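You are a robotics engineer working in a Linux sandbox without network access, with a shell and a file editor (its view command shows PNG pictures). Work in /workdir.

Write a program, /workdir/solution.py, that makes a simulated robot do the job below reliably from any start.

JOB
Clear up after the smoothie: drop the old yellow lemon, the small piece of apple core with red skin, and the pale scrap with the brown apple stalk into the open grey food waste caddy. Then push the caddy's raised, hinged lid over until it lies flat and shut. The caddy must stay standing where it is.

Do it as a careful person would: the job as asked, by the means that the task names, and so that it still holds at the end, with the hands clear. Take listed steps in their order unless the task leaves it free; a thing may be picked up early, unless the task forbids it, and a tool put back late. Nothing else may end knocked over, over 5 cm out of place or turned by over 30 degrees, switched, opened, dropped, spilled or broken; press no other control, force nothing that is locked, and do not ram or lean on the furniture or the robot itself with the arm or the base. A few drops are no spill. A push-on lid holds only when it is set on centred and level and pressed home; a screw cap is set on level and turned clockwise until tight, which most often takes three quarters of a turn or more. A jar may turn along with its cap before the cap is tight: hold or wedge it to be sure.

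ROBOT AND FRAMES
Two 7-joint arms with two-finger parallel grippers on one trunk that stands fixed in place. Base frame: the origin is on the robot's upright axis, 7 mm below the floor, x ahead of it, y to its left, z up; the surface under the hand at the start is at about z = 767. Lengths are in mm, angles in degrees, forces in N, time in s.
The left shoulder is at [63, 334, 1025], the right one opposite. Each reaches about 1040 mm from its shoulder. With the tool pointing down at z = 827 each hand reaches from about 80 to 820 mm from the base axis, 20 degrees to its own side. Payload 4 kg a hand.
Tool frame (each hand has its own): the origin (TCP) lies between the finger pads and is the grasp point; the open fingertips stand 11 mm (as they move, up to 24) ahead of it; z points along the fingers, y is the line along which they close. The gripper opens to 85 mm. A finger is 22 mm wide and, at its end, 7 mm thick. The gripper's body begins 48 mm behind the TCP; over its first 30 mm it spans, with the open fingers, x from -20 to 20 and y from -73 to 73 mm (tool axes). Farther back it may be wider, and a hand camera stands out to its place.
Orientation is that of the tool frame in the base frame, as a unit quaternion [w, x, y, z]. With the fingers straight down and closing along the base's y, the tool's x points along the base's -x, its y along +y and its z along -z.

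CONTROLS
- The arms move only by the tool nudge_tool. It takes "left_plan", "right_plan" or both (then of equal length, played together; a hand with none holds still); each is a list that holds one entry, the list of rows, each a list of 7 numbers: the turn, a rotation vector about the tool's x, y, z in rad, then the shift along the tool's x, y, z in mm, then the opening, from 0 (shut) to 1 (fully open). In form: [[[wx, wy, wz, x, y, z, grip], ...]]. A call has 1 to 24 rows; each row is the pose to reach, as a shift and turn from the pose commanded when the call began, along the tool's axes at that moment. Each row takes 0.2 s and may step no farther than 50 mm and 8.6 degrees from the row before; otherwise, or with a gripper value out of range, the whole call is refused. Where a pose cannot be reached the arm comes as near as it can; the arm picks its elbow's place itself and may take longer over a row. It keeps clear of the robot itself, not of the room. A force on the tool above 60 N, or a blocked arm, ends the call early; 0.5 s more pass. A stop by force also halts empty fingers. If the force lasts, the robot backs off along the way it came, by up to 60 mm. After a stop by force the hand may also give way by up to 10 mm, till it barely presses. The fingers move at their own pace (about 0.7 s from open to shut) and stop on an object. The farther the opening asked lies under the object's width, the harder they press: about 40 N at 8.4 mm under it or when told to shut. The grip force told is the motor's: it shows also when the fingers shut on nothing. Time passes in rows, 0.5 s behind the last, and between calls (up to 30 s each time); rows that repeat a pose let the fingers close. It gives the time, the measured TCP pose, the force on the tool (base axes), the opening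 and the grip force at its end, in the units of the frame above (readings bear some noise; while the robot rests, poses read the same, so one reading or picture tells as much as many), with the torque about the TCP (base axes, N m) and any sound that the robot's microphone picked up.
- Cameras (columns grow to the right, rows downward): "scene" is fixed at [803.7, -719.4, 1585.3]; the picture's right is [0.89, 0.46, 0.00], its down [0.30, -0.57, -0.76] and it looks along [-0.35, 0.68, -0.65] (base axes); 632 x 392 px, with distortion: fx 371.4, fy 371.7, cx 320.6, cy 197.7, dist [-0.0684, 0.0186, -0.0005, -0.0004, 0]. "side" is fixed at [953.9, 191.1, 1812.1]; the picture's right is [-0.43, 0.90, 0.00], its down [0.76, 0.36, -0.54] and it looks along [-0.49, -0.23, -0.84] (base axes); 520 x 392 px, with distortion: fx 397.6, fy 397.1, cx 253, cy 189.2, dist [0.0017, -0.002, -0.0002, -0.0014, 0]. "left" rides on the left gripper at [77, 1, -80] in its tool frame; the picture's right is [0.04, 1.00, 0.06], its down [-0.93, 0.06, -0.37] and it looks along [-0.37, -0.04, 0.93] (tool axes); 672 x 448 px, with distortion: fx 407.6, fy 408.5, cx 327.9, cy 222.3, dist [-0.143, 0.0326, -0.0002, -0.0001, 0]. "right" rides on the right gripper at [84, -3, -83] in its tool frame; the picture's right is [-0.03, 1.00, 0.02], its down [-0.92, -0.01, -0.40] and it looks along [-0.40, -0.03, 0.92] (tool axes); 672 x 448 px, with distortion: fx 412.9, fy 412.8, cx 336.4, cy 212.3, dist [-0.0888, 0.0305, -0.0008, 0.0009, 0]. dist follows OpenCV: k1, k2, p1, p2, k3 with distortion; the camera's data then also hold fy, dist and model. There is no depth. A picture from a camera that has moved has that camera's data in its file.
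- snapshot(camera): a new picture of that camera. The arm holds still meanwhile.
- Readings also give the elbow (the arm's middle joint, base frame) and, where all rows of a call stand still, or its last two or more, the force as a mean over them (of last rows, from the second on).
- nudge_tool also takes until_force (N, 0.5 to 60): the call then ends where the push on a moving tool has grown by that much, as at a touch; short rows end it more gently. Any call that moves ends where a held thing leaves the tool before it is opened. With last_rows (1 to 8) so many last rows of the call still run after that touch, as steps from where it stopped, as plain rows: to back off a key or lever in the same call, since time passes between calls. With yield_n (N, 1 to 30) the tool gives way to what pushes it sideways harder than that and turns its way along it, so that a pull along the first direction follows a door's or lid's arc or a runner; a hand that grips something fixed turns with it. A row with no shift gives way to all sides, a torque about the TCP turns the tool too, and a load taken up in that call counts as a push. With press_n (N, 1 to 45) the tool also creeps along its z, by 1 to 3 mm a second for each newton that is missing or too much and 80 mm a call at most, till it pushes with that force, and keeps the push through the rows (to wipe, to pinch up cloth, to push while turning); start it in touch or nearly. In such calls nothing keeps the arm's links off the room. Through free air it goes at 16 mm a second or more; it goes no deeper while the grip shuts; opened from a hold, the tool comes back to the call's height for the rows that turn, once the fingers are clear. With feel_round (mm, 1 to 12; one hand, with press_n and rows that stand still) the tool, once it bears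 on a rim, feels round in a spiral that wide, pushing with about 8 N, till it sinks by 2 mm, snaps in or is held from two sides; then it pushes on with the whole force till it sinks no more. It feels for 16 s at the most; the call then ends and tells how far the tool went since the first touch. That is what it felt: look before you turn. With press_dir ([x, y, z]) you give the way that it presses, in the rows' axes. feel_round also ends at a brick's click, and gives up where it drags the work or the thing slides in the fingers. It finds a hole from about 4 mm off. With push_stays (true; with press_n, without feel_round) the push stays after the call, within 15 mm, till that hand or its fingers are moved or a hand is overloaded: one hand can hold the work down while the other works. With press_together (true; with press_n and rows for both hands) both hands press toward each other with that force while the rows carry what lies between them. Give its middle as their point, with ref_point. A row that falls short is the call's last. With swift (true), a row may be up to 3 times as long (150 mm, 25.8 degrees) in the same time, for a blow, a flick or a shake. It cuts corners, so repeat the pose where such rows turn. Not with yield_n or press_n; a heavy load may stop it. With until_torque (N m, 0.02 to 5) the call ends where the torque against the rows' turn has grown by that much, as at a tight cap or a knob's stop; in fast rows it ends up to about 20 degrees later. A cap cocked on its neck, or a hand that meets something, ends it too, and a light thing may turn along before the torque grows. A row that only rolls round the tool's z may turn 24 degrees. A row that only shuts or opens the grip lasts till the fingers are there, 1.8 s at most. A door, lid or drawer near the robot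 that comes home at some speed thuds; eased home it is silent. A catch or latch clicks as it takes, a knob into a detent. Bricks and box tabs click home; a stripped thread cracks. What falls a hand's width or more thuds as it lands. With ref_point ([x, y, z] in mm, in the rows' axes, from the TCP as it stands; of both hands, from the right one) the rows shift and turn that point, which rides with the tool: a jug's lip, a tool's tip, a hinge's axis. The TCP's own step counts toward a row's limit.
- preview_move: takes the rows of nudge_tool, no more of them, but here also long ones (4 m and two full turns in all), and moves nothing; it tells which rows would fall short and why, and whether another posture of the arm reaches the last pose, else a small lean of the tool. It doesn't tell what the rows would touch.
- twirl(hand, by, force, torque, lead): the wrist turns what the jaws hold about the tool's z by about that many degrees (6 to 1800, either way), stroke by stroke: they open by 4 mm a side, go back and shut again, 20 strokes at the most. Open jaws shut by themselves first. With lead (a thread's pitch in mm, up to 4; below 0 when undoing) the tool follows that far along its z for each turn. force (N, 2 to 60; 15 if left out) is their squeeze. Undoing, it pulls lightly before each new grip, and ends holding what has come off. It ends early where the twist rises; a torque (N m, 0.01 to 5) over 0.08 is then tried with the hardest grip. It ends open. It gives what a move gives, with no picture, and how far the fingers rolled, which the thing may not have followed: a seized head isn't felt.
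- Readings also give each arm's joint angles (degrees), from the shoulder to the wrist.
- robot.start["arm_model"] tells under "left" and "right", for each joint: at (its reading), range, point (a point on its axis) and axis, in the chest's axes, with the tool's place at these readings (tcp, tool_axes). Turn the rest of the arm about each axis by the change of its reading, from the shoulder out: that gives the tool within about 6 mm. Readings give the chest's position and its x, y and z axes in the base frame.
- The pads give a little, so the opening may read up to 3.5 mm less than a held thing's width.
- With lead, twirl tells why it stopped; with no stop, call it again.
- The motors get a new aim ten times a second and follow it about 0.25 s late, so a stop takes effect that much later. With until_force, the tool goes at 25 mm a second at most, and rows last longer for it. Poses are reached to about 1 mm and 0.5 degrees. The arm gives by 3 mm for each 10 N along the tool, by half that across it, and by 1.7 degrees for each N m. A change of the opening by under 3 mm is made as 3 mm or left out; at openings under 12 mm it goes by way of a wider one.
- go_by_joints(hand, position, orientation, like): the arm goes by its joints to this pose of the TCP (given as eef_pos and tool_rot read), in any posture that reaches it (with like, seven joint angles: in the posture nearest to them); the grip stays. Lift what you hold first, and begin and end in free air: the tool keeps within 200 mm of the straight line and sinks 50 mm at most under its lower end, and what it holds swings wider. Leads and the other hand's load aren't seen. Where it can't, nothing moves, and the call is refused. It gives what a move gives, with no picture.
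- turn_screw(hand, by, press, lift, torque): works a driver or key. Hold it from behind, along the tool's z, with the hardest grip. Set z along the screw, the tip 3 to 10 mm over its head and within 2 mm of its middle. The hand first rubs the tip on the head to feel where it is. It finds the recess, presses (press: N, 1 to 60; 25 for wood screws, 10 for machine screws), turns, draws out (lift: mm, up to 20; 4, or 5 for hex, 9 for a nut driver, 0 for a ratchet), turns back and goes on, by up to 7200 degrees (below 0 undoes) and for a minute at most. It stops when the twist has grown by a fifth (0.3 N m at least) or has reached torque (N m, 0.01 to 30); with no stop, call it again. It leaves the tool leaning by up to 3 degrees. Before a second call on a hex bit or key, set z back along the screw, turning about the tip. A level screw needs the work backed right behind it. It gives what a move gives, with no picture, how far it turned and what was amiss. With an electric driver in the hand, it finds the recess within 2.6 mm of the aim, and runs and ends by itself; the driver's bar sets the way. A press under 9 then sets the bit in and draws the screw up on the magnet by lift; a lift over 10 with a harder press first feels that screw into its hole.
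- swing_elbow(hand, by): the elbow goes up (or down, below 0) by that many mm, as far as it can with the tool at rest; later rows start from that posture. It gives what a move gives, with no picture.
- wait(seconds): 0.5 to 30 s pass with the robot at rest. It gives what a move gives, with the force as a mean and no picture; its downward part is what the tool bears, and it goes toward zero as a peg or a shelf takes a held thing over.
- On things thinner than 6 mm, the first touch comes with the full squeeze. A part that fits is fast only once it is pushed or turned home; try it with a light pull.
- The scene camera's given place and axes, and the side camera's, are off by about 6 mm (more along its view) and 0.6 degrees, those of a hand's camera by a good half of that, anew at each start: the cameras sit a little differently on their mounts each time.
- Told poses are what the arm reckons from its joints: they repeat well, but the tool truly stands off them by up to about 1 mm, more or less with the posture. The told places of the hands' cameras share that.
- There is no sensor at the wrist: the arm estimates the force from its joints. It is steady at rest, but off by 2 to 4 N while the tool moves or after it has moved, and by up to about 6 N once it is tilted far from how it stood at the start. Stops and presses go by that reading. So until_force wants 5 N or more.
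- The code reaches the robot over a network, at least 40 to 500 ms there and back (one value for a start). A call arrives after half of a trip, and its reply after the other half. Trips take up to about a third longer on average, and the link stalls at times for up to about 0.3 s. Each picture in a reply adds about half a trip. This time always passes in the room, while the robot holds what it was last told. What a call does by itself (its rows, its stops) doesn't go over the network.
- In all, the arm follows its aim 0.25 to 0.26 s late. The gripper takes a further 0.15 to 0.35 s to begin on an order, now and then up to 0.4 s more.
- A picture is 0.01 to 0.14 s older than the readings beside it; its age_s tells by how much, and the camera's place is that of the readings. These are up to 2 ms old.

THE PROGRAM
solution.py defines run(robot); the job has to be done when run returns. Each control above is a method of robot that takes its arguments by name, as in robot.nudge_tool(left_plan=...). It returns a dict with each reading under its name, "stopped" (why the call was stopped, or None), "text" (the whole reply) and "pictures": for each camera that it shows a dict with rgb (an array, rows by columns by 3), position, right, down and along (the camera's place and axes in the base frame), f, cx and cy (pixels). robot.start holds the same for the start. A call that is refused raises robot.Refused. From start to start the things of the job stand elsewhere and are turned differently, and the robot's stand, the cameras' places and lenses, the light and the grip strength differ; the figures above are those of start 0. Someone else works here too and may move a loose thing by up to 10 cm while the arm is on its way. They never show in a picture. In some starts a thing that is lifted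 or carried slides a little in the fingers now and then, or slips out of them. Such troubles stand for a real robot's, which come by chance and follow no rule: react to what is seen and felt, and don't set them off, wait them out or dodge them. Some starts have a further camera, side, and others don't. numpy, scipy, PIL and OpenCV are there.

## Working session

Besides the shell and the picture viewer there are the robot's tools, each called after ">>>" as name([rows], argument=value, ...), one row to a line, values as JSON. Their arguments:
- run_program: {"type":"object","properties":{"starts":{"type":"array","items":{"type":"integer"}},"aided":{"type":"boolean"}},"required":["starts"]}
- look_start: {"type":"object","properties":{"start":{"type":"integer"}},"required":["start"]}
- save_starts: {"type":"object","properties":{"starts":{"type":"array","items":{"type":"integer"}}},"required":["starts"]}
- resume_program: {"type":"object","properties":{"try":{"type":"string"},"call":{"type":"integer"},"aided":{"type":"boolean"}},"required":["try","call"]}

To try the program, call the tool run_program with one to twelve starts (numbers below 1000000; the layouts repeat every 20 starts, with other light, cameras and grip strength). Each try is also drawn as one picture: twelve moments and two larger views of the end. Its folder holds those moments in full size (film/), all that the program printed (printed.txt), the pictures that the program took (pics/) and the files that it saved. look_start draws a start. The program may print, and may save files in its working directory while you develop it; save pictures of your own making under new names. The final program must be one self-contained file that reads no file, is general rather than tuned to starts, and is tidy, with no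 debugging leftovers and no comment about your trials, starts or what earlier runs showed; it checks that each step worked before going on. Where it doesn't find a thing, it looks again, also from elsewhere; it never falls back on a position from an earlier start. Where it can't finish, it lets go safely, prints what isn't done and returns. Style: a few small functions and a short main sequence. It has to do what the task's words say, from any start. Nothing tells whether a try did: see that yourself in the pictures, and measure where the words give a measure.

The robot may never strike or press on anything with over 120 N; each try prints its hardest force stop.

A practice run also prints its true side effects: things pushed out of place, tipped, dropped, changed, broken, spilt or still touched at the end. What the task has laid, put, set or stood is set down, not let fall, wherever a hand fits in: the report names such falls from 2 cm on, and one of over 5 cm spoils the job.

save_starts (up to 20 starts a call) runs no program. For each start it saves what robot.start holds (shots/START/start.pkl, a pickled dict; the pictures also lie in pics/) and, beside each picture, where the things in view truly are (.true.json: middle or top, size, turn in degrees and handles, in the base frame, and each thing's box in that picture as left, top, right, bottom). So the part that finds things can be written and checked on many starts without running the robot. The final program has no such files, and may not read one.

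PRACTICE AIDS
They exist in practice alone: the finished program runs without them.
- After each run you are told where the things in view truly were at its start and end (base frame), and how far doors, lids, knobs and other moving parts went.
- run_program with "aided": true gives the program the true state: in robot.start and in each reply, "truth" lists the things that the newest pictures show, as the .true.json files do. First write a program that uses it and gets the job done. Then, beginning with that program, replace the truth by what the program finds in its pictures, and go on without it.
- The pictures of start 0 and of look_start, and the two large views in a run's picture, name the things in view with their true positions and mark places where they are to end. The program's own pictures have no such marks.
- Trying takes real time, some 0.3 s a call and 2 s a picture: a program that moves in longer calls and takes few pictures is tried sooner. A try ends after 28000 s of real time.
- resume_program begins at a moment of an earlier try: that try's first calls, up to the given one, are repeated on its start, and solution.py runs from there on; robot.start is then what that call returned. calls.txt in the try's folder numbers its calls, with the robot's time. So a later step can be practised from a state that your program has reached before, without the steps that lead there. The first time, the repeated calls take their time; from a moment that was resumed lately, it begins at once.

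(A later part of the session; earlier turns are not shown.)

```bash
cd /workdir; grep -n '^def \|^class \|^    def ' solution.py
```

```text
22:class Trouble(Exception):
26:class Blocked(Trouble):
30:class Lost(Trouble):
33:    def __init__(self, message, place):
40:def norm(v):
44:def unit(v):
48:def xyz(x, y, z):
52:def heading(angle):
56:def bearing(v):
60:def turn(axis, angle):
71:def tool_axes(yaw, tilt, toward):
76:def combinations(*values):
81:def corner_distance(a, b):
86:def rounded_distance(x, y, half_x, half_y, radius):
90:def rounded_outline(half_x, half_y, radius, count):
102:class Caddy:
111:    def to_base(self, local):
114:    def to_local(self, points):
118:    def mouth(self):
122:    def on_lid(cls, angle, along, across, off):
128:    def lid_strokes(cls, angle):
132:    def strokes(self):
140:    def body_distance(self, points):
148:    def lid_distance(self, points):
156:    def distance(self, points):
159:    def holds(self, point):
164:def cup_distance(cup_foot, points):
173:def blur(image, sigma):
177:def edge_field(image):
184:def doubled(direction):
189:def level_grid(z, pitch, centre=(680, 0), half=(520, 780)):
195:def colour_cast(picture):
202:class View:
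205:    def __init__(self, camera, picture, cast):
215:    def hide(self, corners):
219:    def project(self, points):
227:    def sample(self, image, points):
231:    def shows(self, points):
235:    def lightness(self):
239:    def yellowness(self):
243:    def redness(self):
247:    def blue(self):
250:    def yellow(self, least):
254:    def edges(self):
262:def find_table(views):
264:    def agreement(z):
277:def find_board(views, table):
283:def in_sight(view, points, distance):
289:def edge_match(view, strokes, level):
296:def find_cup(views, table):
306:def strokes_in_sight(view, caddy):
311:def refine_caddy(views, caddy, level, rounds=5, resize=True):
327:def rim_candidates(views, table, count=5):
350:def fit_caddy(views, guesses, resize=True):
358:def find_lid(from_above, from_aside, caddy):
360:    def score(angle):
374:class Item:
383:    def middle(self, yaw):
388:    def width(self, yaw):
393:    def axis(self):
400:def disc(radius):
404:def grown(mask, radius):
408:def shrunk(mask, radius):
412:def blobs(mask, least, most, margin):
422:def surface(table, on_board):
426:def find_lemons(view, table, **region):
443:def background(image, size):
447:def find_scraps(view, table, **region):
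483:def fingertip(opening):
488:def pad_tip(opening):
492:def tip_depth(axes, opening):
498:def low_corner(axes, opening):
503:def finger_strokes(opening):
511:def hand_balls(opening, load=None):
523:def within_range(joints):
527:class Arm:
530:    def __init__(self, robot, name):
544:    def forward(self, joints):
554:    def inverse(self, tcp, axes, swing=0.0):
569:    def balls(self, joints, hand):
577:    def note(self, reply):
589:    def keep_hold(self):
600:    def nudge(self, rows, **options):
604:    def rows_to(self, tcp, axes):
607:    def slide(self, tcp, axes=None, step=20, **options):
613:    def go(self, tcp, axes=None, step=20):
619:    def set_grip(self, opening):
623:    def rest(self, seconds):
626:    def grip_firmly(self, narrowest, force=FIRM_HOLD):
632:    def shed(self):
644:    def grip_softly(self, width):
662:    def sees_lemon_held(self):
667:    def swing_to(self, joints):
681:    def look(self, picture=None):
689:    def calibrate(self, views):
700:def take_view(robot, camera, picture=None):
713:class Scene:
724:    def other(self, arm):
727:    def bare_spots(self, lifted=None):
734:    def distance(self, points):
740:    def clearance(self, arm, joints, hand, other_joints=None):
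753:class Reach:
762:def best_reach(scene, arm, begin, end, axes, cost, hand, least_gap, end_scene=None):
790:def jaw_opening(item):
794:def lemon_grasps(item, axes, askew):
801:def scrap_grasps(item, axes, askew, yaw, pitch):
820:def plan_grasp(scene, arm, item):
833:def release_opening(name):
837:def plan_drop(scene, arm, name):
850:def cost_of(reach):
854:def handy_spots(scene, arm, lifted):
864:def plan_set_down(scene, arm, item, grasp, next_arm):
882:def plan_look(scene, arm, spot):
893:def plan_push(scene, arm):
907:def plan_touch(scene, arm, points):
915:def plan_route(scene, arm, goal):
920:    def judge(vias):
958:def move_to(scene, arm, joints):
965:def approach(scene, arm, reach, purpose):
974:def release(arm):
979:def withdraw(scene):
996:def touch(scene, points, purpose):
1008:def tour(scene, arm):
1017:def aim_at(scene, spot):
1026:def items_in(scene, view, **region):
1033:def note_items(scene, views, lost_at):
1053:def take_stock(scene, views=None, lost_at=None):
1063:def feel_table(scene):
1072:def survey(scene):
1088:def caddy_has_moved(scene):
1096:def see_lid(scene):
1105:def approach_caddy(scene, arm, plan, purpose):
1115:def sight_near(scene, arm, name, spot):
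1124:def search(scene, name, last_place):
1137:def line_up(scene, arm, name):
1139:    def look_again():
1162:def take_hold(scene, arm, name):
1183:def lift(arm, grasp):
1192:def set_down(scene, arm, item, grasp, next_arm):
1205:def drop(scene, arm):
1222:def carry(scene, name, attempt):
1242:def try_to_carry(scene, name, attempt):
1253:def throw_away(scene, name):
1273:def clear_up(scene):
1286:def push_lid(scene):
1297:def press_lid(scene):
1309:def shut_lid(scene):
1319:def run(robot):
```

```bash
cd /workdir/runs/056_start346/pics; python3 - <<'E'
from PIL import Image, ImageDraw
names=['029_left','221_right','225_right','245_right','273_left','287_right','277_left','295_right','282_right']
W,H=672,448
im=Image.new('RGB',(W*3,H*3))
for i,n in enumerate(names):
    p=Image.open(n+'.png').convert('RGB').resize((W,H))
    ImageDraw.Draw(p).text((5,5),n,fill=(255,255,0))
    im.paste(p,((i%3)*W,(i//3)*H))
im.save('/workdir/dev/v346.png')
E
sed -n 1005,1318p /workdir/solution.py
```

```text
    return arm, reach


def tour(scene, arm):
    """The arm's views from all its lookouts."""
    views = []
    for lookout in arm.lookouts:
        move_to(scene, arm, lookout)
        views.append(arm.look())
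    return views


def aim_at(scene, spot):
    """Bring a hand's camera over the spot; gives that arm, or None if neither gets there."""
    looks = {arm: plan_look(scene, arm, spot) for arm in scene.arms}
    arm = min(looks, key=lambda a: cost_of(looks[a]))
    with suppress(Trouble):
        approach(scene, arm, looks[arm], "look")
        return arm


def items_in(scene, view, **region):
    """The items that a view shows outside the caddy and the cup."""
    finders = (find_lemons, find_scraps) if view.on_hand else (find_lemons,)
    return [item for find in finders for item in find(view, scene.table, **region) if not scene.caddy.holds(item.spot)
            and in_sight(view, item.spot + item.outline, scene.distance).mean() > 0.7]


def note_items(scene, views, lost_at):
    """Keep the sightings that most views bear out. Off the board, a scrap counts only near where one was lost."""
    found = [item for view in views for item in items_in(scene, view)]
    groups = [[i for i in found if norm(i.spot - item.spot) < 15 and (i.name == LEMON) == (item.name == LEMON)]
              for item in found]
    kept = []
    for group in sorted(groups, key=lambda g: -sum(1 + 2 * i.on_board for i in g)):
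        item = sorted(group, key=lambda i: i.area)[len(group) // 2]
        stray = lost_at is not None and norm((item.spot - lost_at)[:2]) < 400 and sum(i.alone for i in group) > 1
        sure = stray or item.name == LEMON or any(i.on_board for i in group)
        if sure and all(norm(item.spot - k.spot) > 22 for k in kept):
            kept.append(item)
    wanted = [name for name in (CORE, STALK) if name in scene.undone]
    scraps = [item for item in kept if item.name != LEMON]
    scraps = sorted(scraps[:len(wanted)] + [i for i in scraps[len(wanted):2] if i.on_board], key=lambda i: -i.area)
    names = (CORE, STALK) if len(scraps) == 2 else wanted if len(wanted) == 1 else [i.name for i in scraps]
    scene.items = {name: replace(item, name=name) for name, item in zip(names, scraps)}
    scene.items.update((LEMON, item) for item in kept[::-1] if item.name == LEMON)


def take_stock(scene, views=None, lost_at=None):
    """Find board, cup, caddy and items in the given views, or else in new ones from all lookouts."""
    views = (views or [view for arm in scene.arms for view in tour(scene, arm)]) + [take_view(scene.robot, "scene")]
    score, caddy = fit_caddy(views, rim_candidates(views, scene.table) + [scene.caddy] * bool(scene.caddy))
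    if score < 100:
        raise Trouble("the open caddy is not seen")
    scene.caddy, scene.cup, scene.board = caddy, find_cup(views, scene.table), find_board(views, scene.table)
    note_items(scene, views, lost_at)


def feel_table(scene):
    """Get the table's height exactly, by touching a near, bare spot of the board."""
    spots = scene.bare_spots()
    arm, reach = touch(scene, spots[np.argsort(spots[:, 0])[:400:7]], "feel the board")
    scene.table = scene.caddy.foot[2] = arm.tcp[2] - tip_depth(arm.axes, 0) - BOARD_THICKNESS
    arm.slide(reach.begin)
    withdraw(scene)


def survey(scene):
    """Lift both hands over everything, and find the table and all that stands on it."""
    views = {arm: [arm.look(scene.robot.start["pictures"][arm.name])] for arm in scene.arms}
    for arm in scene.arms:
        arm.slide(xyz(*arm.tcp[:2], max(arm.tcp[2], scene.table + TALLEST + 40)))
    withdraw(scene)
    for arm in scene.arms:
        views[arm] += tour(scene, arm)
        arm.calibrate(views[arm])
    views = sum(views.values(), [])
    scene.table = find_table(views)
    take_stock(scene, views)
    feel_table(scene)
    take_stock(scene, views)


def caddy_has_moved(scene):
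    """Whether the caddy fits new pictures, taken from where the cameras are, clearly better at another place."""
    views, old = [arm.look() for arm in scene.arms] + [take_view(scene.robot, "scene")], scene.caddy
    guesses = [replace(old, foot=c.foot, yaw=c.yaw) for c in rim_candidates(views, scene.table)
               if norm(c.foot - old.foot) < 150 and np.cos(c.yaw - old.yaw) > 0.7]
    return fit_caddy(views, [old, *guesses], resize=False)[0] > 1.18 * refine_caddy(views, old, 2, resize=False)[0]


def see_lid(scene):
    """Look how far the lid stands open; gives its angle."""
    from_aside = [arm.look() for arm in scene.arms] + [take_view(scene.robot, "scene")]
    arm = aim_at(scene, scene.caddy.mouth)
    scene.caddy.lid = find_lid(arm.look() if arm else from_aside[-1], from_aside, scene.caddy)
    withdraw(scene)
    return scene.caddy.lid


def approach_caddy(scene, arm, plan, purpose):
    """Go to the beginning of a stroke at the caddy; if the caddy has been moved, find it and plan anew."""
    reach = approach(scene, arm, plan(scene, arm), purpose)
    if caddy_has_moved(scene):
        move_to(scene, arm, arm.lookouts[-1])
        take_stock(scene, tour(scene, scene.other(arm)) + [arm.look()])
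        reach = approach(scene, arm, plan(scene, arm), purpose)
    return reach


def sight_near(scene, arm, name, spot):
    """The item as a new picture shows it near the spot, or None."""
    rivals = [i.spot for i in scene.items.values() if i.name != name]
    found = [i for i in items_in(scene, arm.look(), centre=spot[:2], half=(200, 200))
             if (i.name == LEMON) == (name == LEMON) and all(norm(i.spot - rival) > 18 for rival in rivals)
             and (i.on_board or i.alone or norm(i.spot - spot) < 20)]
    return replace(min(found, key=lambda i: norm(i.spot - spot) + 60 * (i.name != name)), name=name) if found else None


def search(scene, name, last_place):
    """Look for an item from all lookouts, then closely round its last place; tells whether it is found."""
    take_stock(scene, lost_at=last_place)
    for spot in xyz(*last_place[:2], scene.table) + [0 * UP, *heading(np.arange(0, 360, 60) * DEG) * 200]:
        if name not in scene.items and (arm := aim_at(scene, spot)):
            item = sight_near(scene, arm, name, spot)
            scene.items.update({name: item} if item else {})
            withdraw(scene)
    return name in scene.items


# ---------------------------------------------------------------- throwing things away

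def line_up(scene, arm, name):
    """Bring the open jaws just over the item, following it if it is moved; gives the grasp."""
    def look_again():
        old = scene.items[name]
        new = sight_near(scene, arm, name, old.spot)
        if new is None:
            raise Lost(f"the {name} is not where it was", old.spot)
        scene.items[name] = new
        return new.spot - old.spot

    shift = None
    for _ in range(ATTEMPTS):
        grasp = approach(scene, arm, plan_grasp(scene, arm, scene.items[name]), f"take the {name}")
        if shift is None or norm(shift) > 20:
            shift = look_again()
            continue
        arm.grip = min(jaw_opening(scene.items[name]) + 10, WIDEST)
        arm.go(grasp.end + (70 if name == LEMON else 40) * unit(grasp.begin - grasp.end))
        shift = look_again()
        if norm(shift) < 9:
            return replace(grasp, end=grasp.end + shift)
        arm.go(grasp.begin)
    raise Trouble(f"the {name} does not lie still")


def take_hold(scene, arm, name):
    """Bring the fingers down beside the item and shut them on it; gives the grasp as it was made."""
    grasp = line_up(scene, arm, name)
    width = scene.items[name].width(bearing(grasp.axes[:, 0]))
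    if name == LEMON:
        arm.slide(grasp.end, grasp.axes, step=5, until_force=8)
        held = norm(arm.tcp - grasp.end) < 5 and arm.grip_softly(width)
    else:
        arm.grip = max(width + 18, 34)
        arm.slide(grasp.end + 18 * UP, grasp.axes, step=5, until_force=8)
        arm.slide(grasp.end - 14 * UP, grasp.axes, step=2, until_force=6)
        if held := norm(arm.tcp - grasp.end) < 12:
            arm.set_grip(width + 5)
            held = arm.grip_firmly(NARROWEST[name])
    if not held:
        arm.set_grip(jaw_opening(scene.items[name]))
        raise Trouble(f"the fingers got no good hold of the {name}")
    arm.load = name
    return replace(grasp, end=arm.tcp)


def lift(arm, grasp):
    """Raise the held item a little, let it settle in the fingers, and raise it further."""
    arm.slide(grasp.end + 10 * UP, step=2)
    arm.rest(2)
    if arm.opening < NARROWEST[arm.load]:
        raise Trouble(f"the {arm.load} is held only by its edge")
    arm.go(grasp.end + 0.25 * (grasp.begin - grasp.end), step=8)


def set_down(scene, arm, item, grasp, next_arm):
    reach, laid = plan_set_down(scene, arm, item, grasp, next_arm)
    if not item.on_board:
        move_to(scene, arm, grasp.joints)
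    approach(scene, arm, reach, f"set down the {item.name}")
    arm.slide(reach.end - 4 * UP, step=2, until_force=5)
    release(arm)
    scene.items[item.name] = laid
    if item.name != LEMON:
        arm.slide(reach.begin)
        arm.shed()


def drop(scene, arm):
    """Lower the held item into the caddy's mouth and let it go."""
    reach = approach_caddy(scene, arm, partial(plan_drop, name=arm.load), "reach into the caddy")
    if arm.slide(reach.end, step=7, until_force=8):
        if arm.tcp[2] > scene.caddy.mouth[2] + 20:
            arm.slide(reach.begin)
            raise Blocked("the way into the caddy is blocked")
        arm.slide(arm.tcp + 15 * UP)
    name = arm.load
    scene.items.pop(name, None)
    release(arm)
    if name != LEMON:
        arm.shed()
    scene.undone.discard(name)
    arm.slide(reach.begin)


def carry(scene, name, attempt):
    """Take the item to the caddy or, if it lies awkwardly, to a place from which that is easier."""
    grasps = {arm: cost_of(plan_grasp(scene, arm, scene.items[name])) for arm in scene.arms}
    drops = {arm: cost_of(plan_drop(scene, arm, name)) for arm in scene.arms}
    taker, dropper = min(grasps, key=grasps.get), min(drops, key=drops.get)
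    single = min(scene.arms, key=lambda arm: grasps[arm] + drops[arm])
    direct = grasps[single] + drops[single] < grasps[taker] + drops[dropper] + 2.2 + 1.5 * attempt
    arm = single if direct else taker
    grasp = take_hold(scene, arm, name)
    item = scene.items[name]
    try:
        lift(arm, grasp)
        if direct:
            arm.go(grasp.begin)
            drop(scene, arm)
    finally:
        if arm.load:
            set_down(scene, arm, item, grasp, dropper)


def try_to_carry(scene, name, attempt):
    """Carry the item and draw the hands back; gives the trouble that came up, if any."""
    try:
        carry(scene, name, attempt)
    except (Trouble, scene.robot.Refused) as trouble:
        print(f"Trying again, as {trouble}.")
        return trouble
    finally:
        withdraw(scene)


def throw_away(scene, name):
    """Get the item into the caddy, finding and taking it again if it is moved or slips."""
    last_place = scene.board.mean(0)
    for attempt in range(ATTEMPTS):
        if name not in scene.undone:
            return
        if name not in scene.items and not search(scene, name, last_place):
            if scene.caddy.holds(last_place):  # it slipped over the mouth and lies nowhere else
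                scene.undone.discard(name)
            return
        trouble = try_to_carry(scene, name, attempt)
        if isinstance(trouble, Lost):
            scene.items.pop(name, None)
            last_place = trouble.place
        elif isinstance(trouble, Blocked):
            take_stock(scene)
            if see_lid(scene) < 45 * DEG:
                raise Trouble("the lid has come down too early")


def clear_up(scene):
    """Throw the items away in their order, and look that none is left lying."""
    for _ in range(2):
        for name in (LEMON, CORE, STALK):
            throw_away(scene, name)
        take_stock(scene)
        scene.undone.update(scene.items)
        if not scene.items:
            return


# ---------------------------------------------------------------- the lid

def push_lid(scene):
    """Push the lid over its balance, and see how far it has gone."""
    arm = min(scene.arms, key=lambda a: cost_of(plan_push(scene, a)))
    arm.set_grip(0)
    push = approach_caddy(scene, arm, plan_push, "get behind the lid")
    arm.slide(push.end, step=6, until_force=10)
    arm.slide(push.begin)
    withdraw(scene)
    see_lid(scene)


def press_lid(scene):
    """Press the lowered lid ever harder till its catch clicks, over the caddy's foot so that nothing tips."""
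    arm, press = touch(scene, scene.caddy.to_base([Caddy.on_lid(0, 166, 0, 10)]), "press the lid")
    for force in (10, 16, 24, 33, 45, 45):
        arm.nudge(np.zeros((8, 6)), press_n=force, press_dir=(-UP @ arm.axes).tolist())
        if any("click" in a.heard for a in scene.arms):
            scene.undone.discard(LID)
            break
    arm.slide(press.begin)
    withdraw(scene)


def shut_lid(scene):
    for _ in range(ATTEMPTS // 2):
        if scene.caddy.lid > 12 * DEG:
            push_lid(scene)
        elif LID in scene.undone:
            press_lid(scene)


# ---------------------------------------------------------------- the job
```

View /workdir/dev/v346.png

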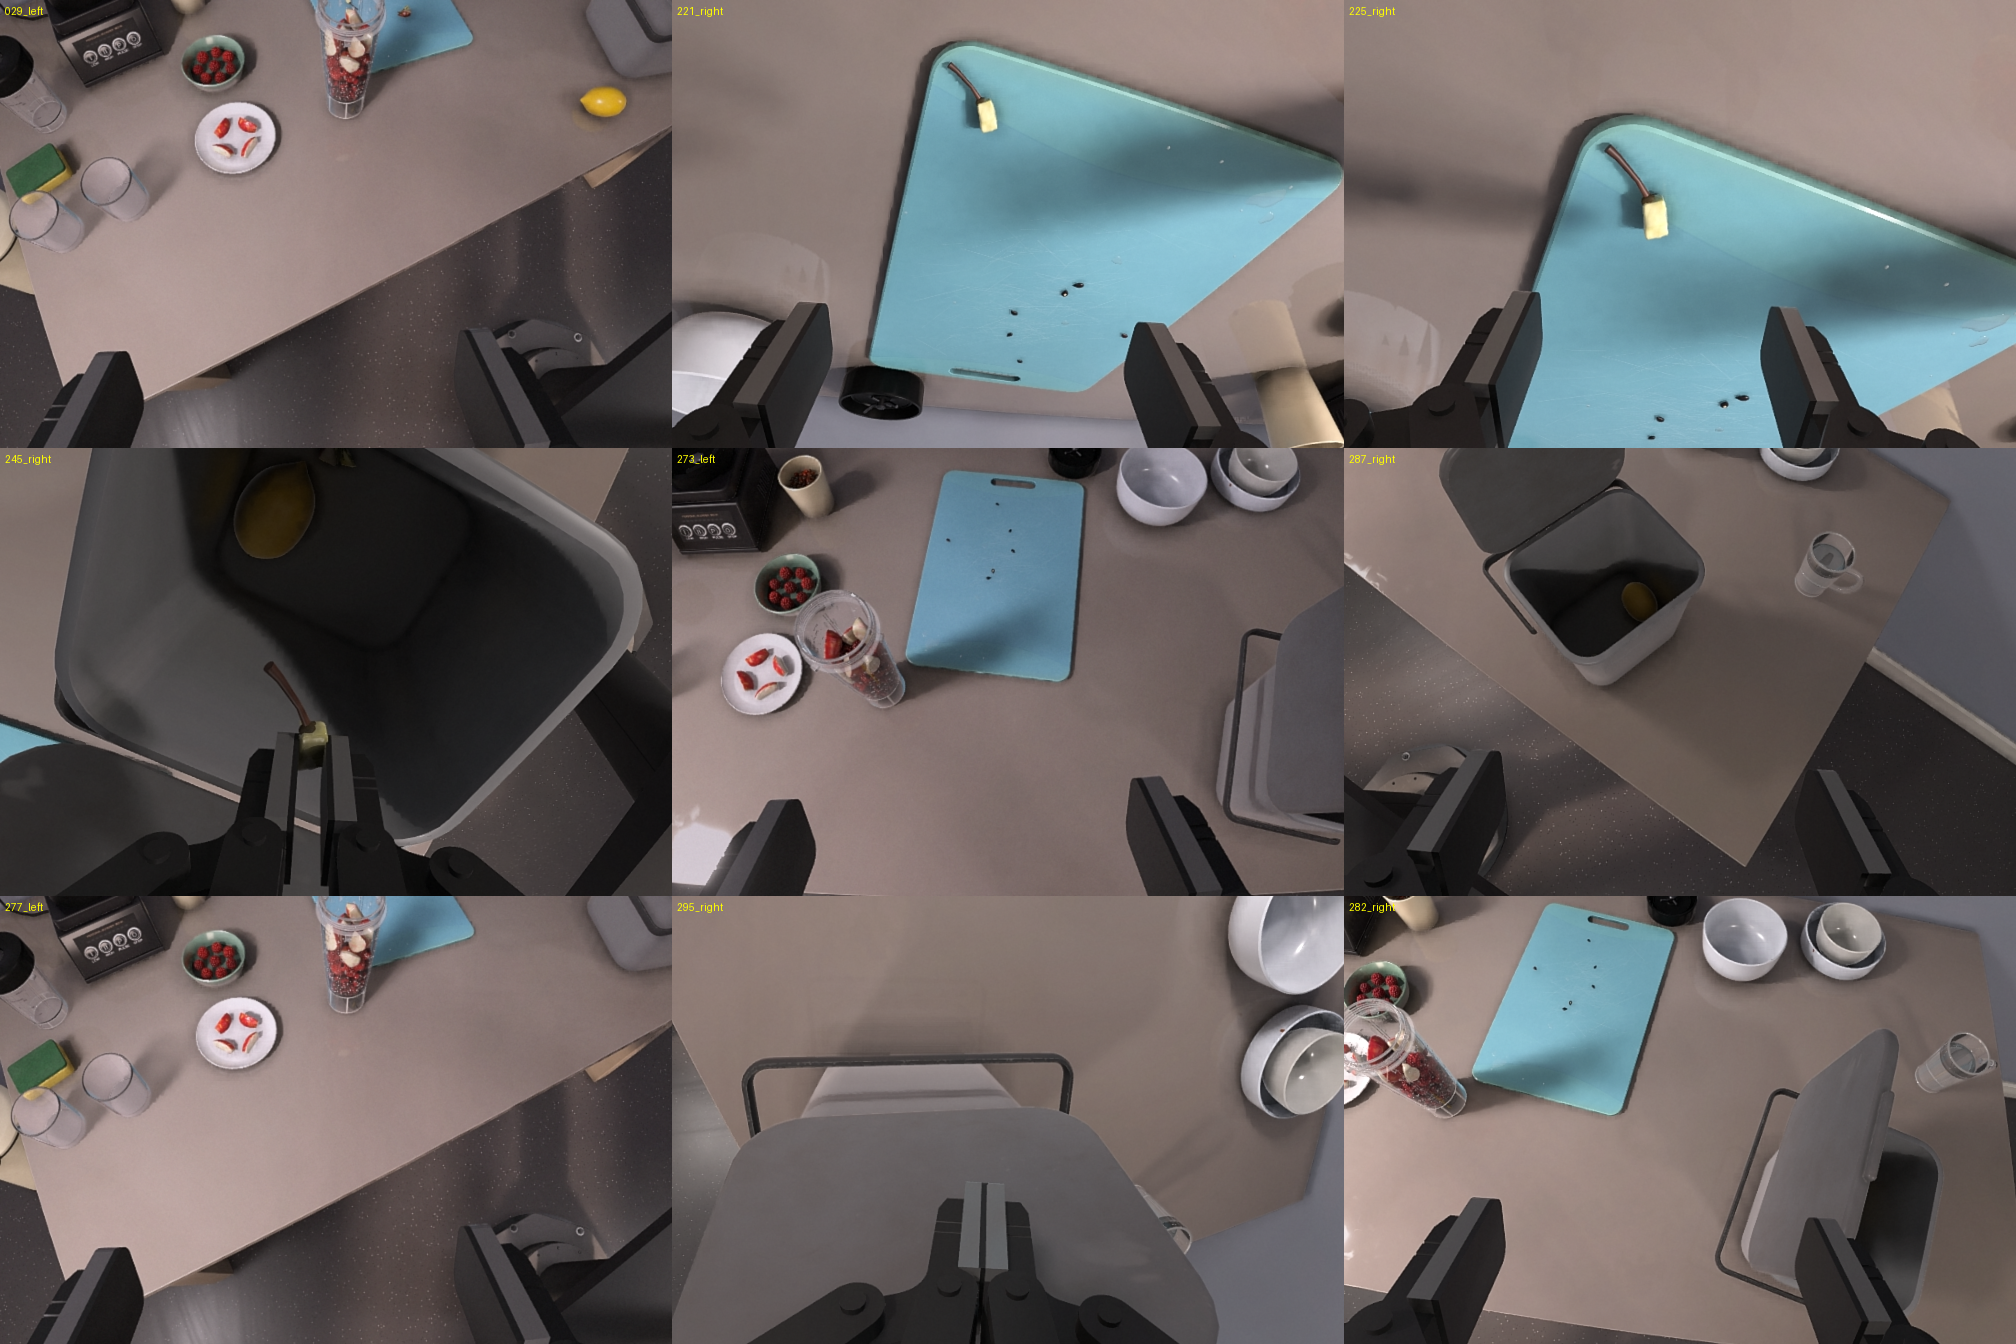

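```bash
cd /workdir; cat > solution.py <<'E'
def run(robot):
    for cam in ("right", "scene", "left"):
        r = robot.snapshot(camera=cam)
        t = r.get("truth")
        print(cam, str(t)[:1500])
E
```

```text
(no output)
```

>>> resume_program(try="056_start346", call=223, aided=true)

```text
start 346: the program ran to its end; ended at 547 s after 3 calls; force stops 0; side effects: none; picture: runs/057_start346/film.png
truly, at the start (base frame, mm): apple core scrap middle [905.0, 43.0, 765.0], turned -128.0 degrees; apple stalk scrap middle [977.0, 121.0, 762.0], turned -76.0 degrees; lemon middle [540.0, -145.0, 778.0], turned -132.0 degrees; food waste caddy lid middle [657.0, -248.0, 1051.0], turned to 85.0 degrees (shut 0.0, open 108.0)
truly, at the end (base frame, mm): apple core scrap middle [635.0, -411.0, 762.0], turned 73.0 degrees; caddy top [626.0, -341.0, 755.0], turned -19.0 degrees; apple stalk scrap middle [564.0, -374.0, 759.0], turned -79.0 degrees; lemon middle [679.0, -365.0, 780.0], turned 76.0 degrees; food waste caddy lid middle [657.0, -249.0, 1051.0], turned to 85.0 degrees (shut 0.0, open 108.0); food waste caddy handle middle [658.0, -247.0, 912.0], turned to -94.0 degrees (shut -94.0, open 94.0); food waste caddy middle [626.0, -341.0, 850.0], turned -19.0 degrees; glass mug middle [891.0, -620.0, 807.0], turned -94.0 degrees
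truly, parts that move: food waste caddy lid turns from 0 (shut) to 108 (open) degrees: 85 at the start, 85 to 85 on the way, 85 at the end; food waste caddy handle turns from -94 (shut) to 94 (open) degrees: -94 at the start, -94 to -94 on the way, -94 at the end; steel tall-cup rotor turns from 0 (shut) to 360 (open) degrees: -0 at the start, -0 to -0 on the way, -0 at the end
635.0, -411.0, 762.0], 'size': [27.0, 33.0, 13.0], 'yaw': 73.0, 'tilt': 0, 'foot_top_z': [755.0, 768.0]}, {'name': 'caddy', 'top': [626.0, -341.0, 755.0], 'size': [168.0, 141.0], 'yaw': -19.0}, {'name': 'apple stalk scrap', 'centre': [564.0, -374.0, 759.0], 'size': [16.0, 44.0, 8.0], 'yaw': -79.0, 'tilt': 173, 'foot_top_z': [754.0, 764.0]}, {'name': 'lemon', 'centre': [679.0, -365.0, 780.0], 'size': [79.0, 54.0, 53.0], 'yaw': 76.0, 'tilt': 108, 'foot_top_z': [741.0, 819.0]}, {'name': 'food waste caddy lid', 'centre': [657.0, -249.0, 1051.0], 'handles': [[654.0, -259.0, 1155.0]], 'moves': 'turns', 'axis': [-0.95, 0.32, 0.0], 'pivot': [658.0, -246.0, 950.0], 'now': 85.0, 'shut_open': [0.0, 108.0]}, {'name': 'food waste caddy handle', 'centre': [658.0, -247.0, 912.0], 'handles': [[669.0, -215.0, 910.0]], 'moves': 'turns', 'axis': [0.95, -0.32, 0.0], 'pivot': [626.0, -341.0, 919.0], 'now': -94.0, 'shut_open': [-94.0, 94.0]}, {'name': 'food waste caddy', 'centre': [626.0, -341.0, 850.0], 'size': [227.0, 199.0, 197.0], 'yaw': -19.0, 'tilt': 0, 'foot_top_z': [751.0, 948.0]}, {'name': 'glass mug', 'centre': [891.0, -620.0, 807.0], 'size': [114.0, 77.0, 112.0], 'yaw': -94.0, 'tilt': 0, 'foot_top_z': [751.0, 864.0]}]
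left [{'name': 'apple core scrap', 'centre': [635.0, -411.0, 762.0], 'size': [27.0, 33.0, 13.0], 'yaw': 73.0, 'tilt': 0, 'foot_top_z': [755.0, 768.0]}, {'name': 'caddy', 'top': [626.0, -341.0, 755.0], 'size': [168.0, 141.0], 'yaw': -19.0}, {'name': 'apple stalk scrap', 'centre': [564.0, -374.0, 759.0], 'size': [16.0, 44.0, 8.0], 'yaw': -79.0, 'tilt': 173, 'foot_top_z': [754.0, 764.0]}, {'name': 'lemon', 'centre': [679.0, -365.0, 780.0], 'size': [79.0, 54.0, 53.0], 'yaw': 76.0, 'tilt': 108, 'foot_top_z': [741.0, 819.0]}, {'name': 'food waste caddy lid', 'centre': [657.0, -249.0, 1051.0], 'handles': [[654.0, -259.0, 1155.0]], 'moves': 'turns', 'axis': [-0.95, 0.32, 0.0], 'pivot': [658.0, -246.0, 950.0], 'now': 85.0, 'shut_open': [0.0, 108.0]}, {'name': 'food waste caddy handle', 'centre': [658.0, -247.0, 912.0], 'handles': [[669.0, -215.0, 910.0]], 'moves': 'turns', 'axis': [0.95, -0.32, 0.0], 'pivot': [626.0, -341.0, 919.0], 'now': -94.0, 'shut_open': [-94.0, 94.0]}, {'name': 'food waste caddy', 'centre': [626.0, -341.0, 850.0], 'size': [227.0, 199.0, 197.0], 'yaw': -19.0, 'tilt': 0, 'foot_top_z': [751.0, 948.0]}, {'name': 'glass mug', 'centre': [891.0, -620.0, 807.0], 'size': [114.0, 77.0, 112.0], 'yaw': -94.0, 'tilt': 0, 'foot_top_z': [751.0, 864.0]}]
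```

```bash
cd /workdir; cp solution.py dev/probe_truth.py; cp dev/final_candidate_B.py solution.py; ls runs | tail -3
```

```text
056_start345
056_start346
057_start346
```

```bash
cd /workdir; cmp solution.py dev/final_candidate_B.py && cmp solution.py runs/056_start346/solution.py && echo "final build in place"; python3 - <<'E'
from PIL import Image, ImageDraw
import glob,os
rows=[]
for s in (328,330,332):
    fs=sorted(f for f in glob.glob(f'/workdir/runs/056_start{s}/pics/*.png') if 'scene' not in f and 'side' not in f)
    print(s,[os.path.basename(f)[:-4] for f in fs])
    fs=fs[12:30]
    W,H=336,224
    im=Image.new('RGB',(W*6,H*3))
    for i,f in enumerate(fs):
        p=Image.open(f).convert('RGB').resize((W,H),Image.LANCZOS)
        ImageDraw.Draw(p).text((5,5),f'{s} '+os.path.basename(f),fill=(255,255,0))
        im.paste(p,((i%6)*W,(i//6)*H))
    rows.append(im)
out=Image.new('RGB',(rows[0].width,rows[0].height*3))
for i,r in enumerate(rows): out.paste(r,(0,i*r.height))
out.save('/workdir/dev/vslips.png')
E
```

```text
final build in place
328 ['000_left', '000_right', '019_left', '021_left', '027_left', '033_right', '035_right', '041_right', '064_right', '068_right', '102_left', '103_right', '117_right', '120_right', '150_left', '153_left', '157_left', '162_right', '164_right', '169_right', '174_right', '178_right', '193_left', '194_right', '222_right', '225_right', '241_left', '242_right', '266_left', '268_left', '273_left', '277_right', '279_right', '283_right', '290_left', '291_right', '299_left', '300_right', '304_right']
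330 ['000_left', '000_right', '015_left', '018_left', '023_left', '027_right', '030_right', '035_right', '060_right', '064_right', '091_left', '092_right', '105_left', '108_left', '136_left', '138_left', '142_left', '147_right', '149_right', '154_right', '161_right', '165_right', '185_left', '186_right', '213_right', '217_right', '233_left', '234_right', '257_left', '259_left', '263_left', '266_right', '268_right', '271_right', '279_left', '280_right', '288_left', '289_right', '294_right']
332 ['000_left', '000_right', '017_left', '019_left', '025_left', '029_right', '032_right', '037_right', '061_right', '065_right', '099_left', '100_right', '115_right', '118_right', '142_left', '145_left', '149_left', '154_right', '156_right', '161_right', '168_right', '171_right', '188_left', '189_right', '215_right', '218_right', '234_left', '235_right', '260_left', '263_left', '267_left', '271_right', '273_right', '278_right', '283_left', '284_right', '290_left', '291_right', '297_right']
```

View /workdir/dev/vslips.png

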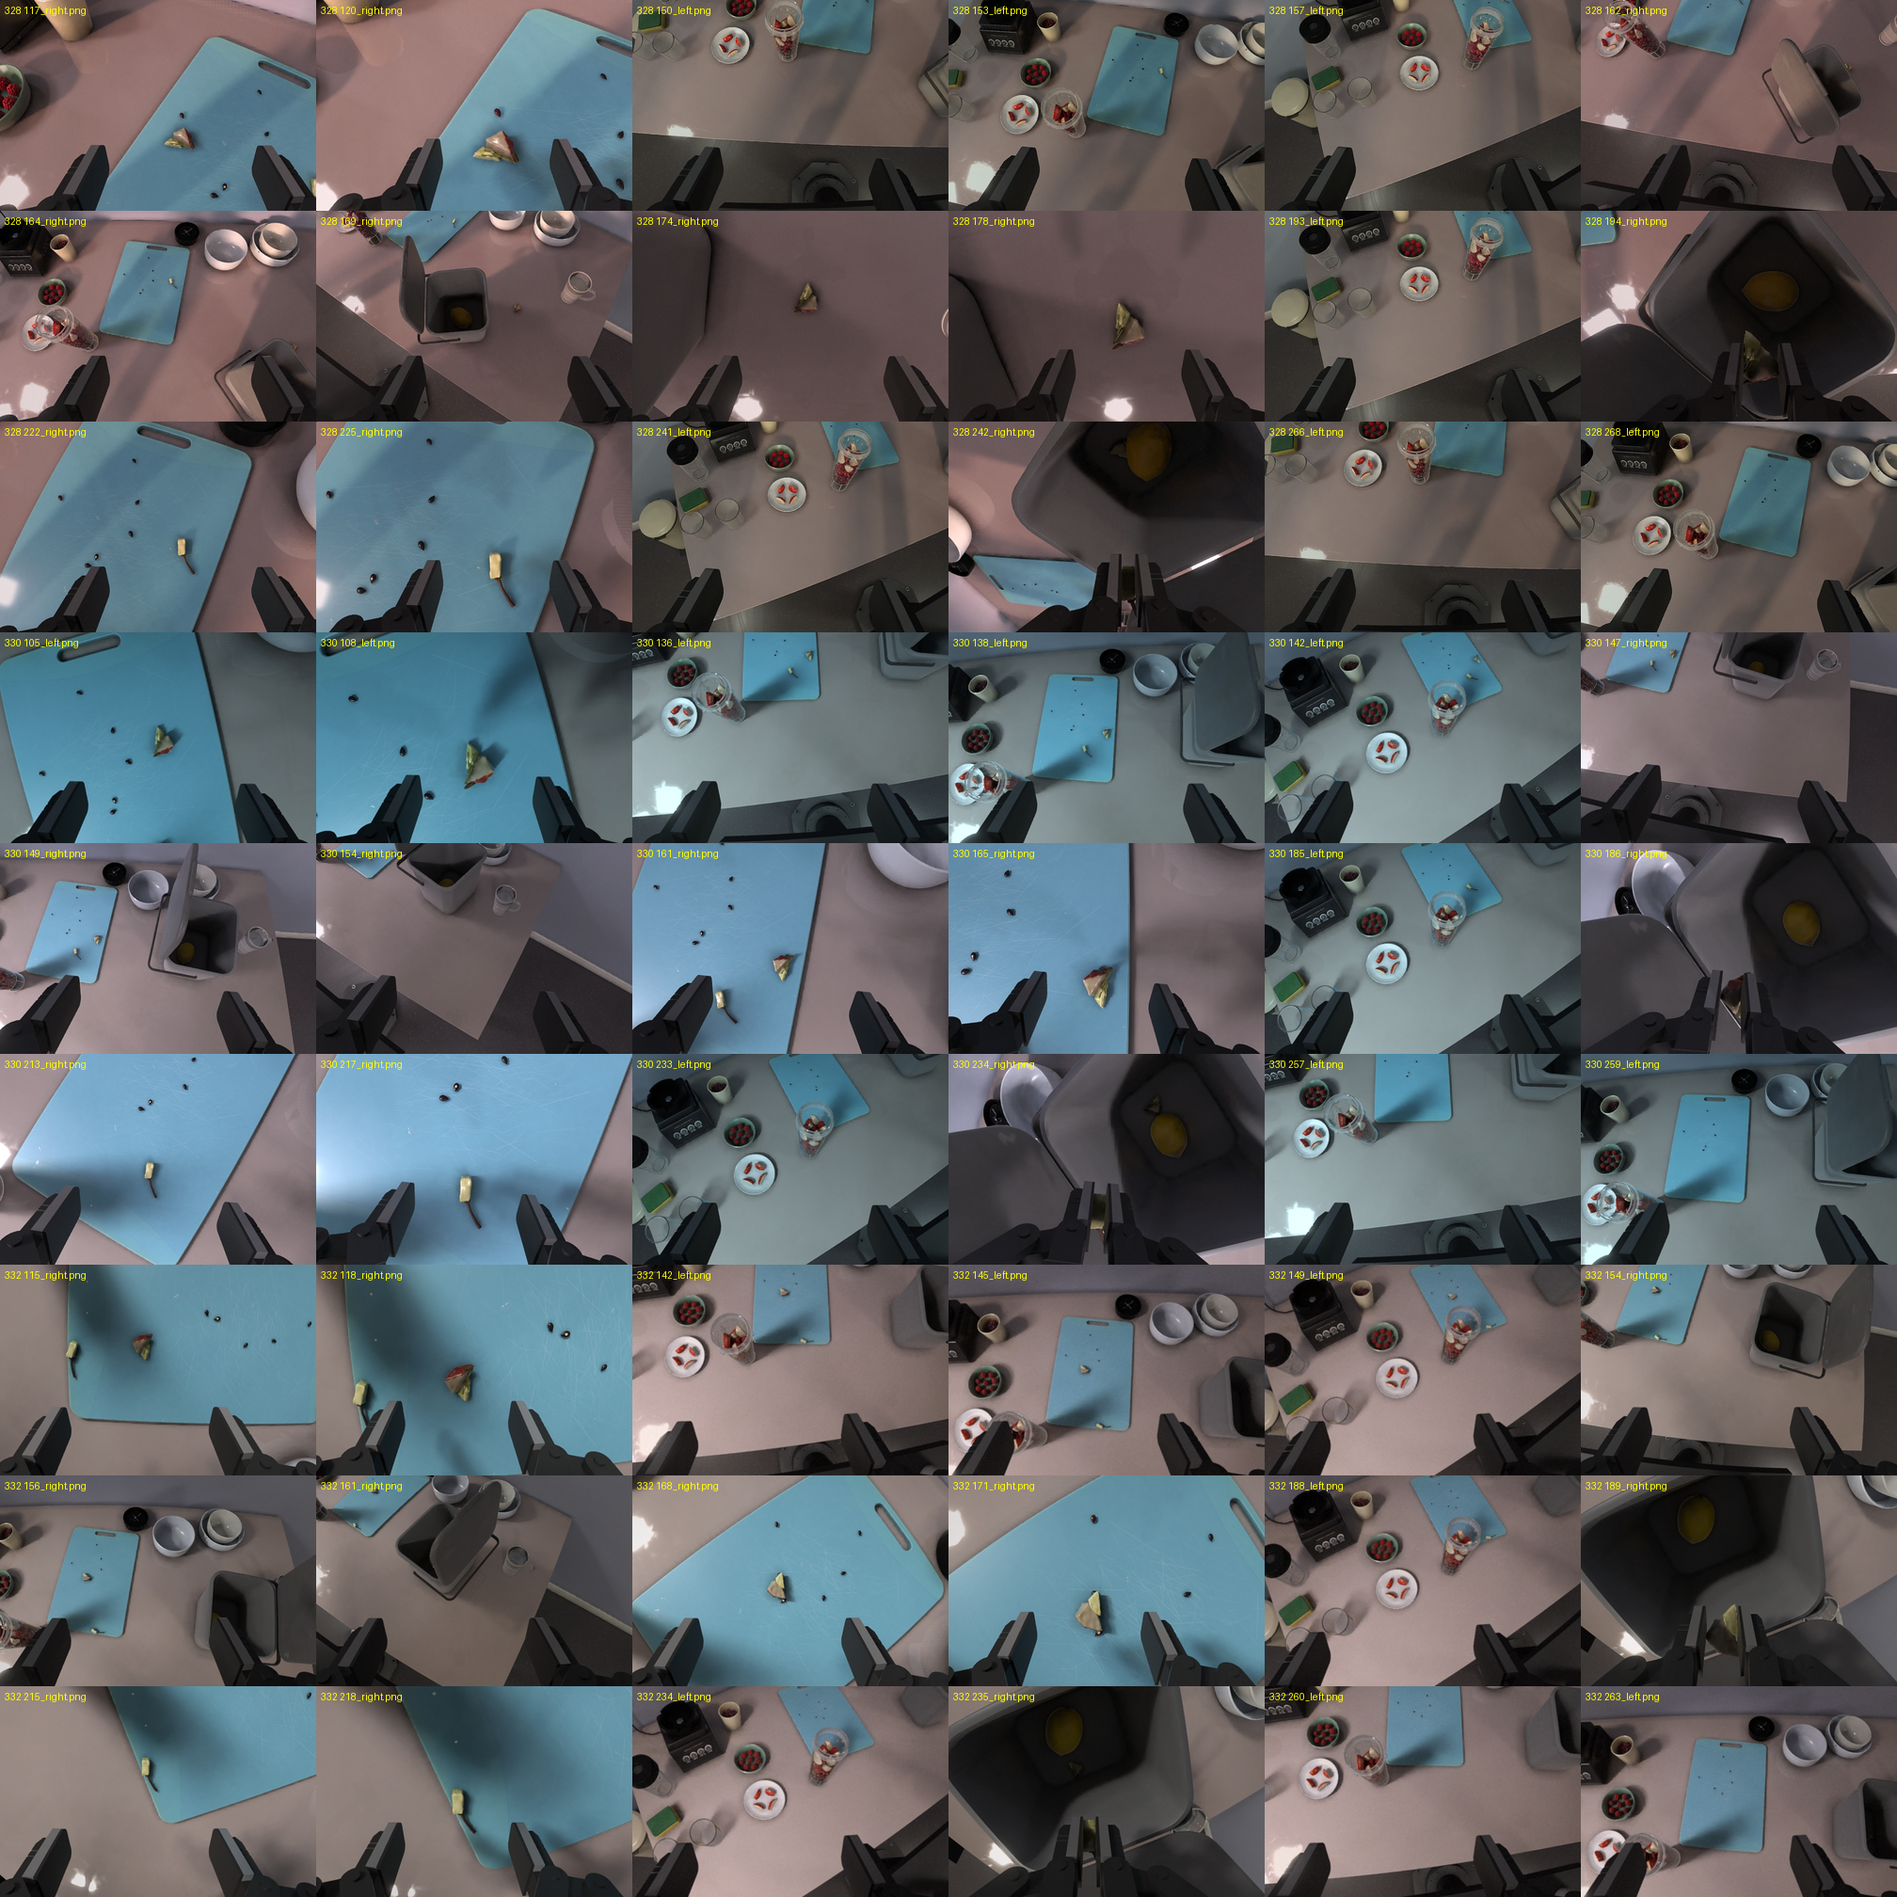

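```bash
cd /workdir; cmp solution.py runs/056_start320/solution.py && echo "identical to the tested program"; grep -nE 'truth|open\(|imwrite|pickle|\.save\(' solution.py || echo "no file access, no aids"
```

```text
identical to the tested program
no file access, no aids
```

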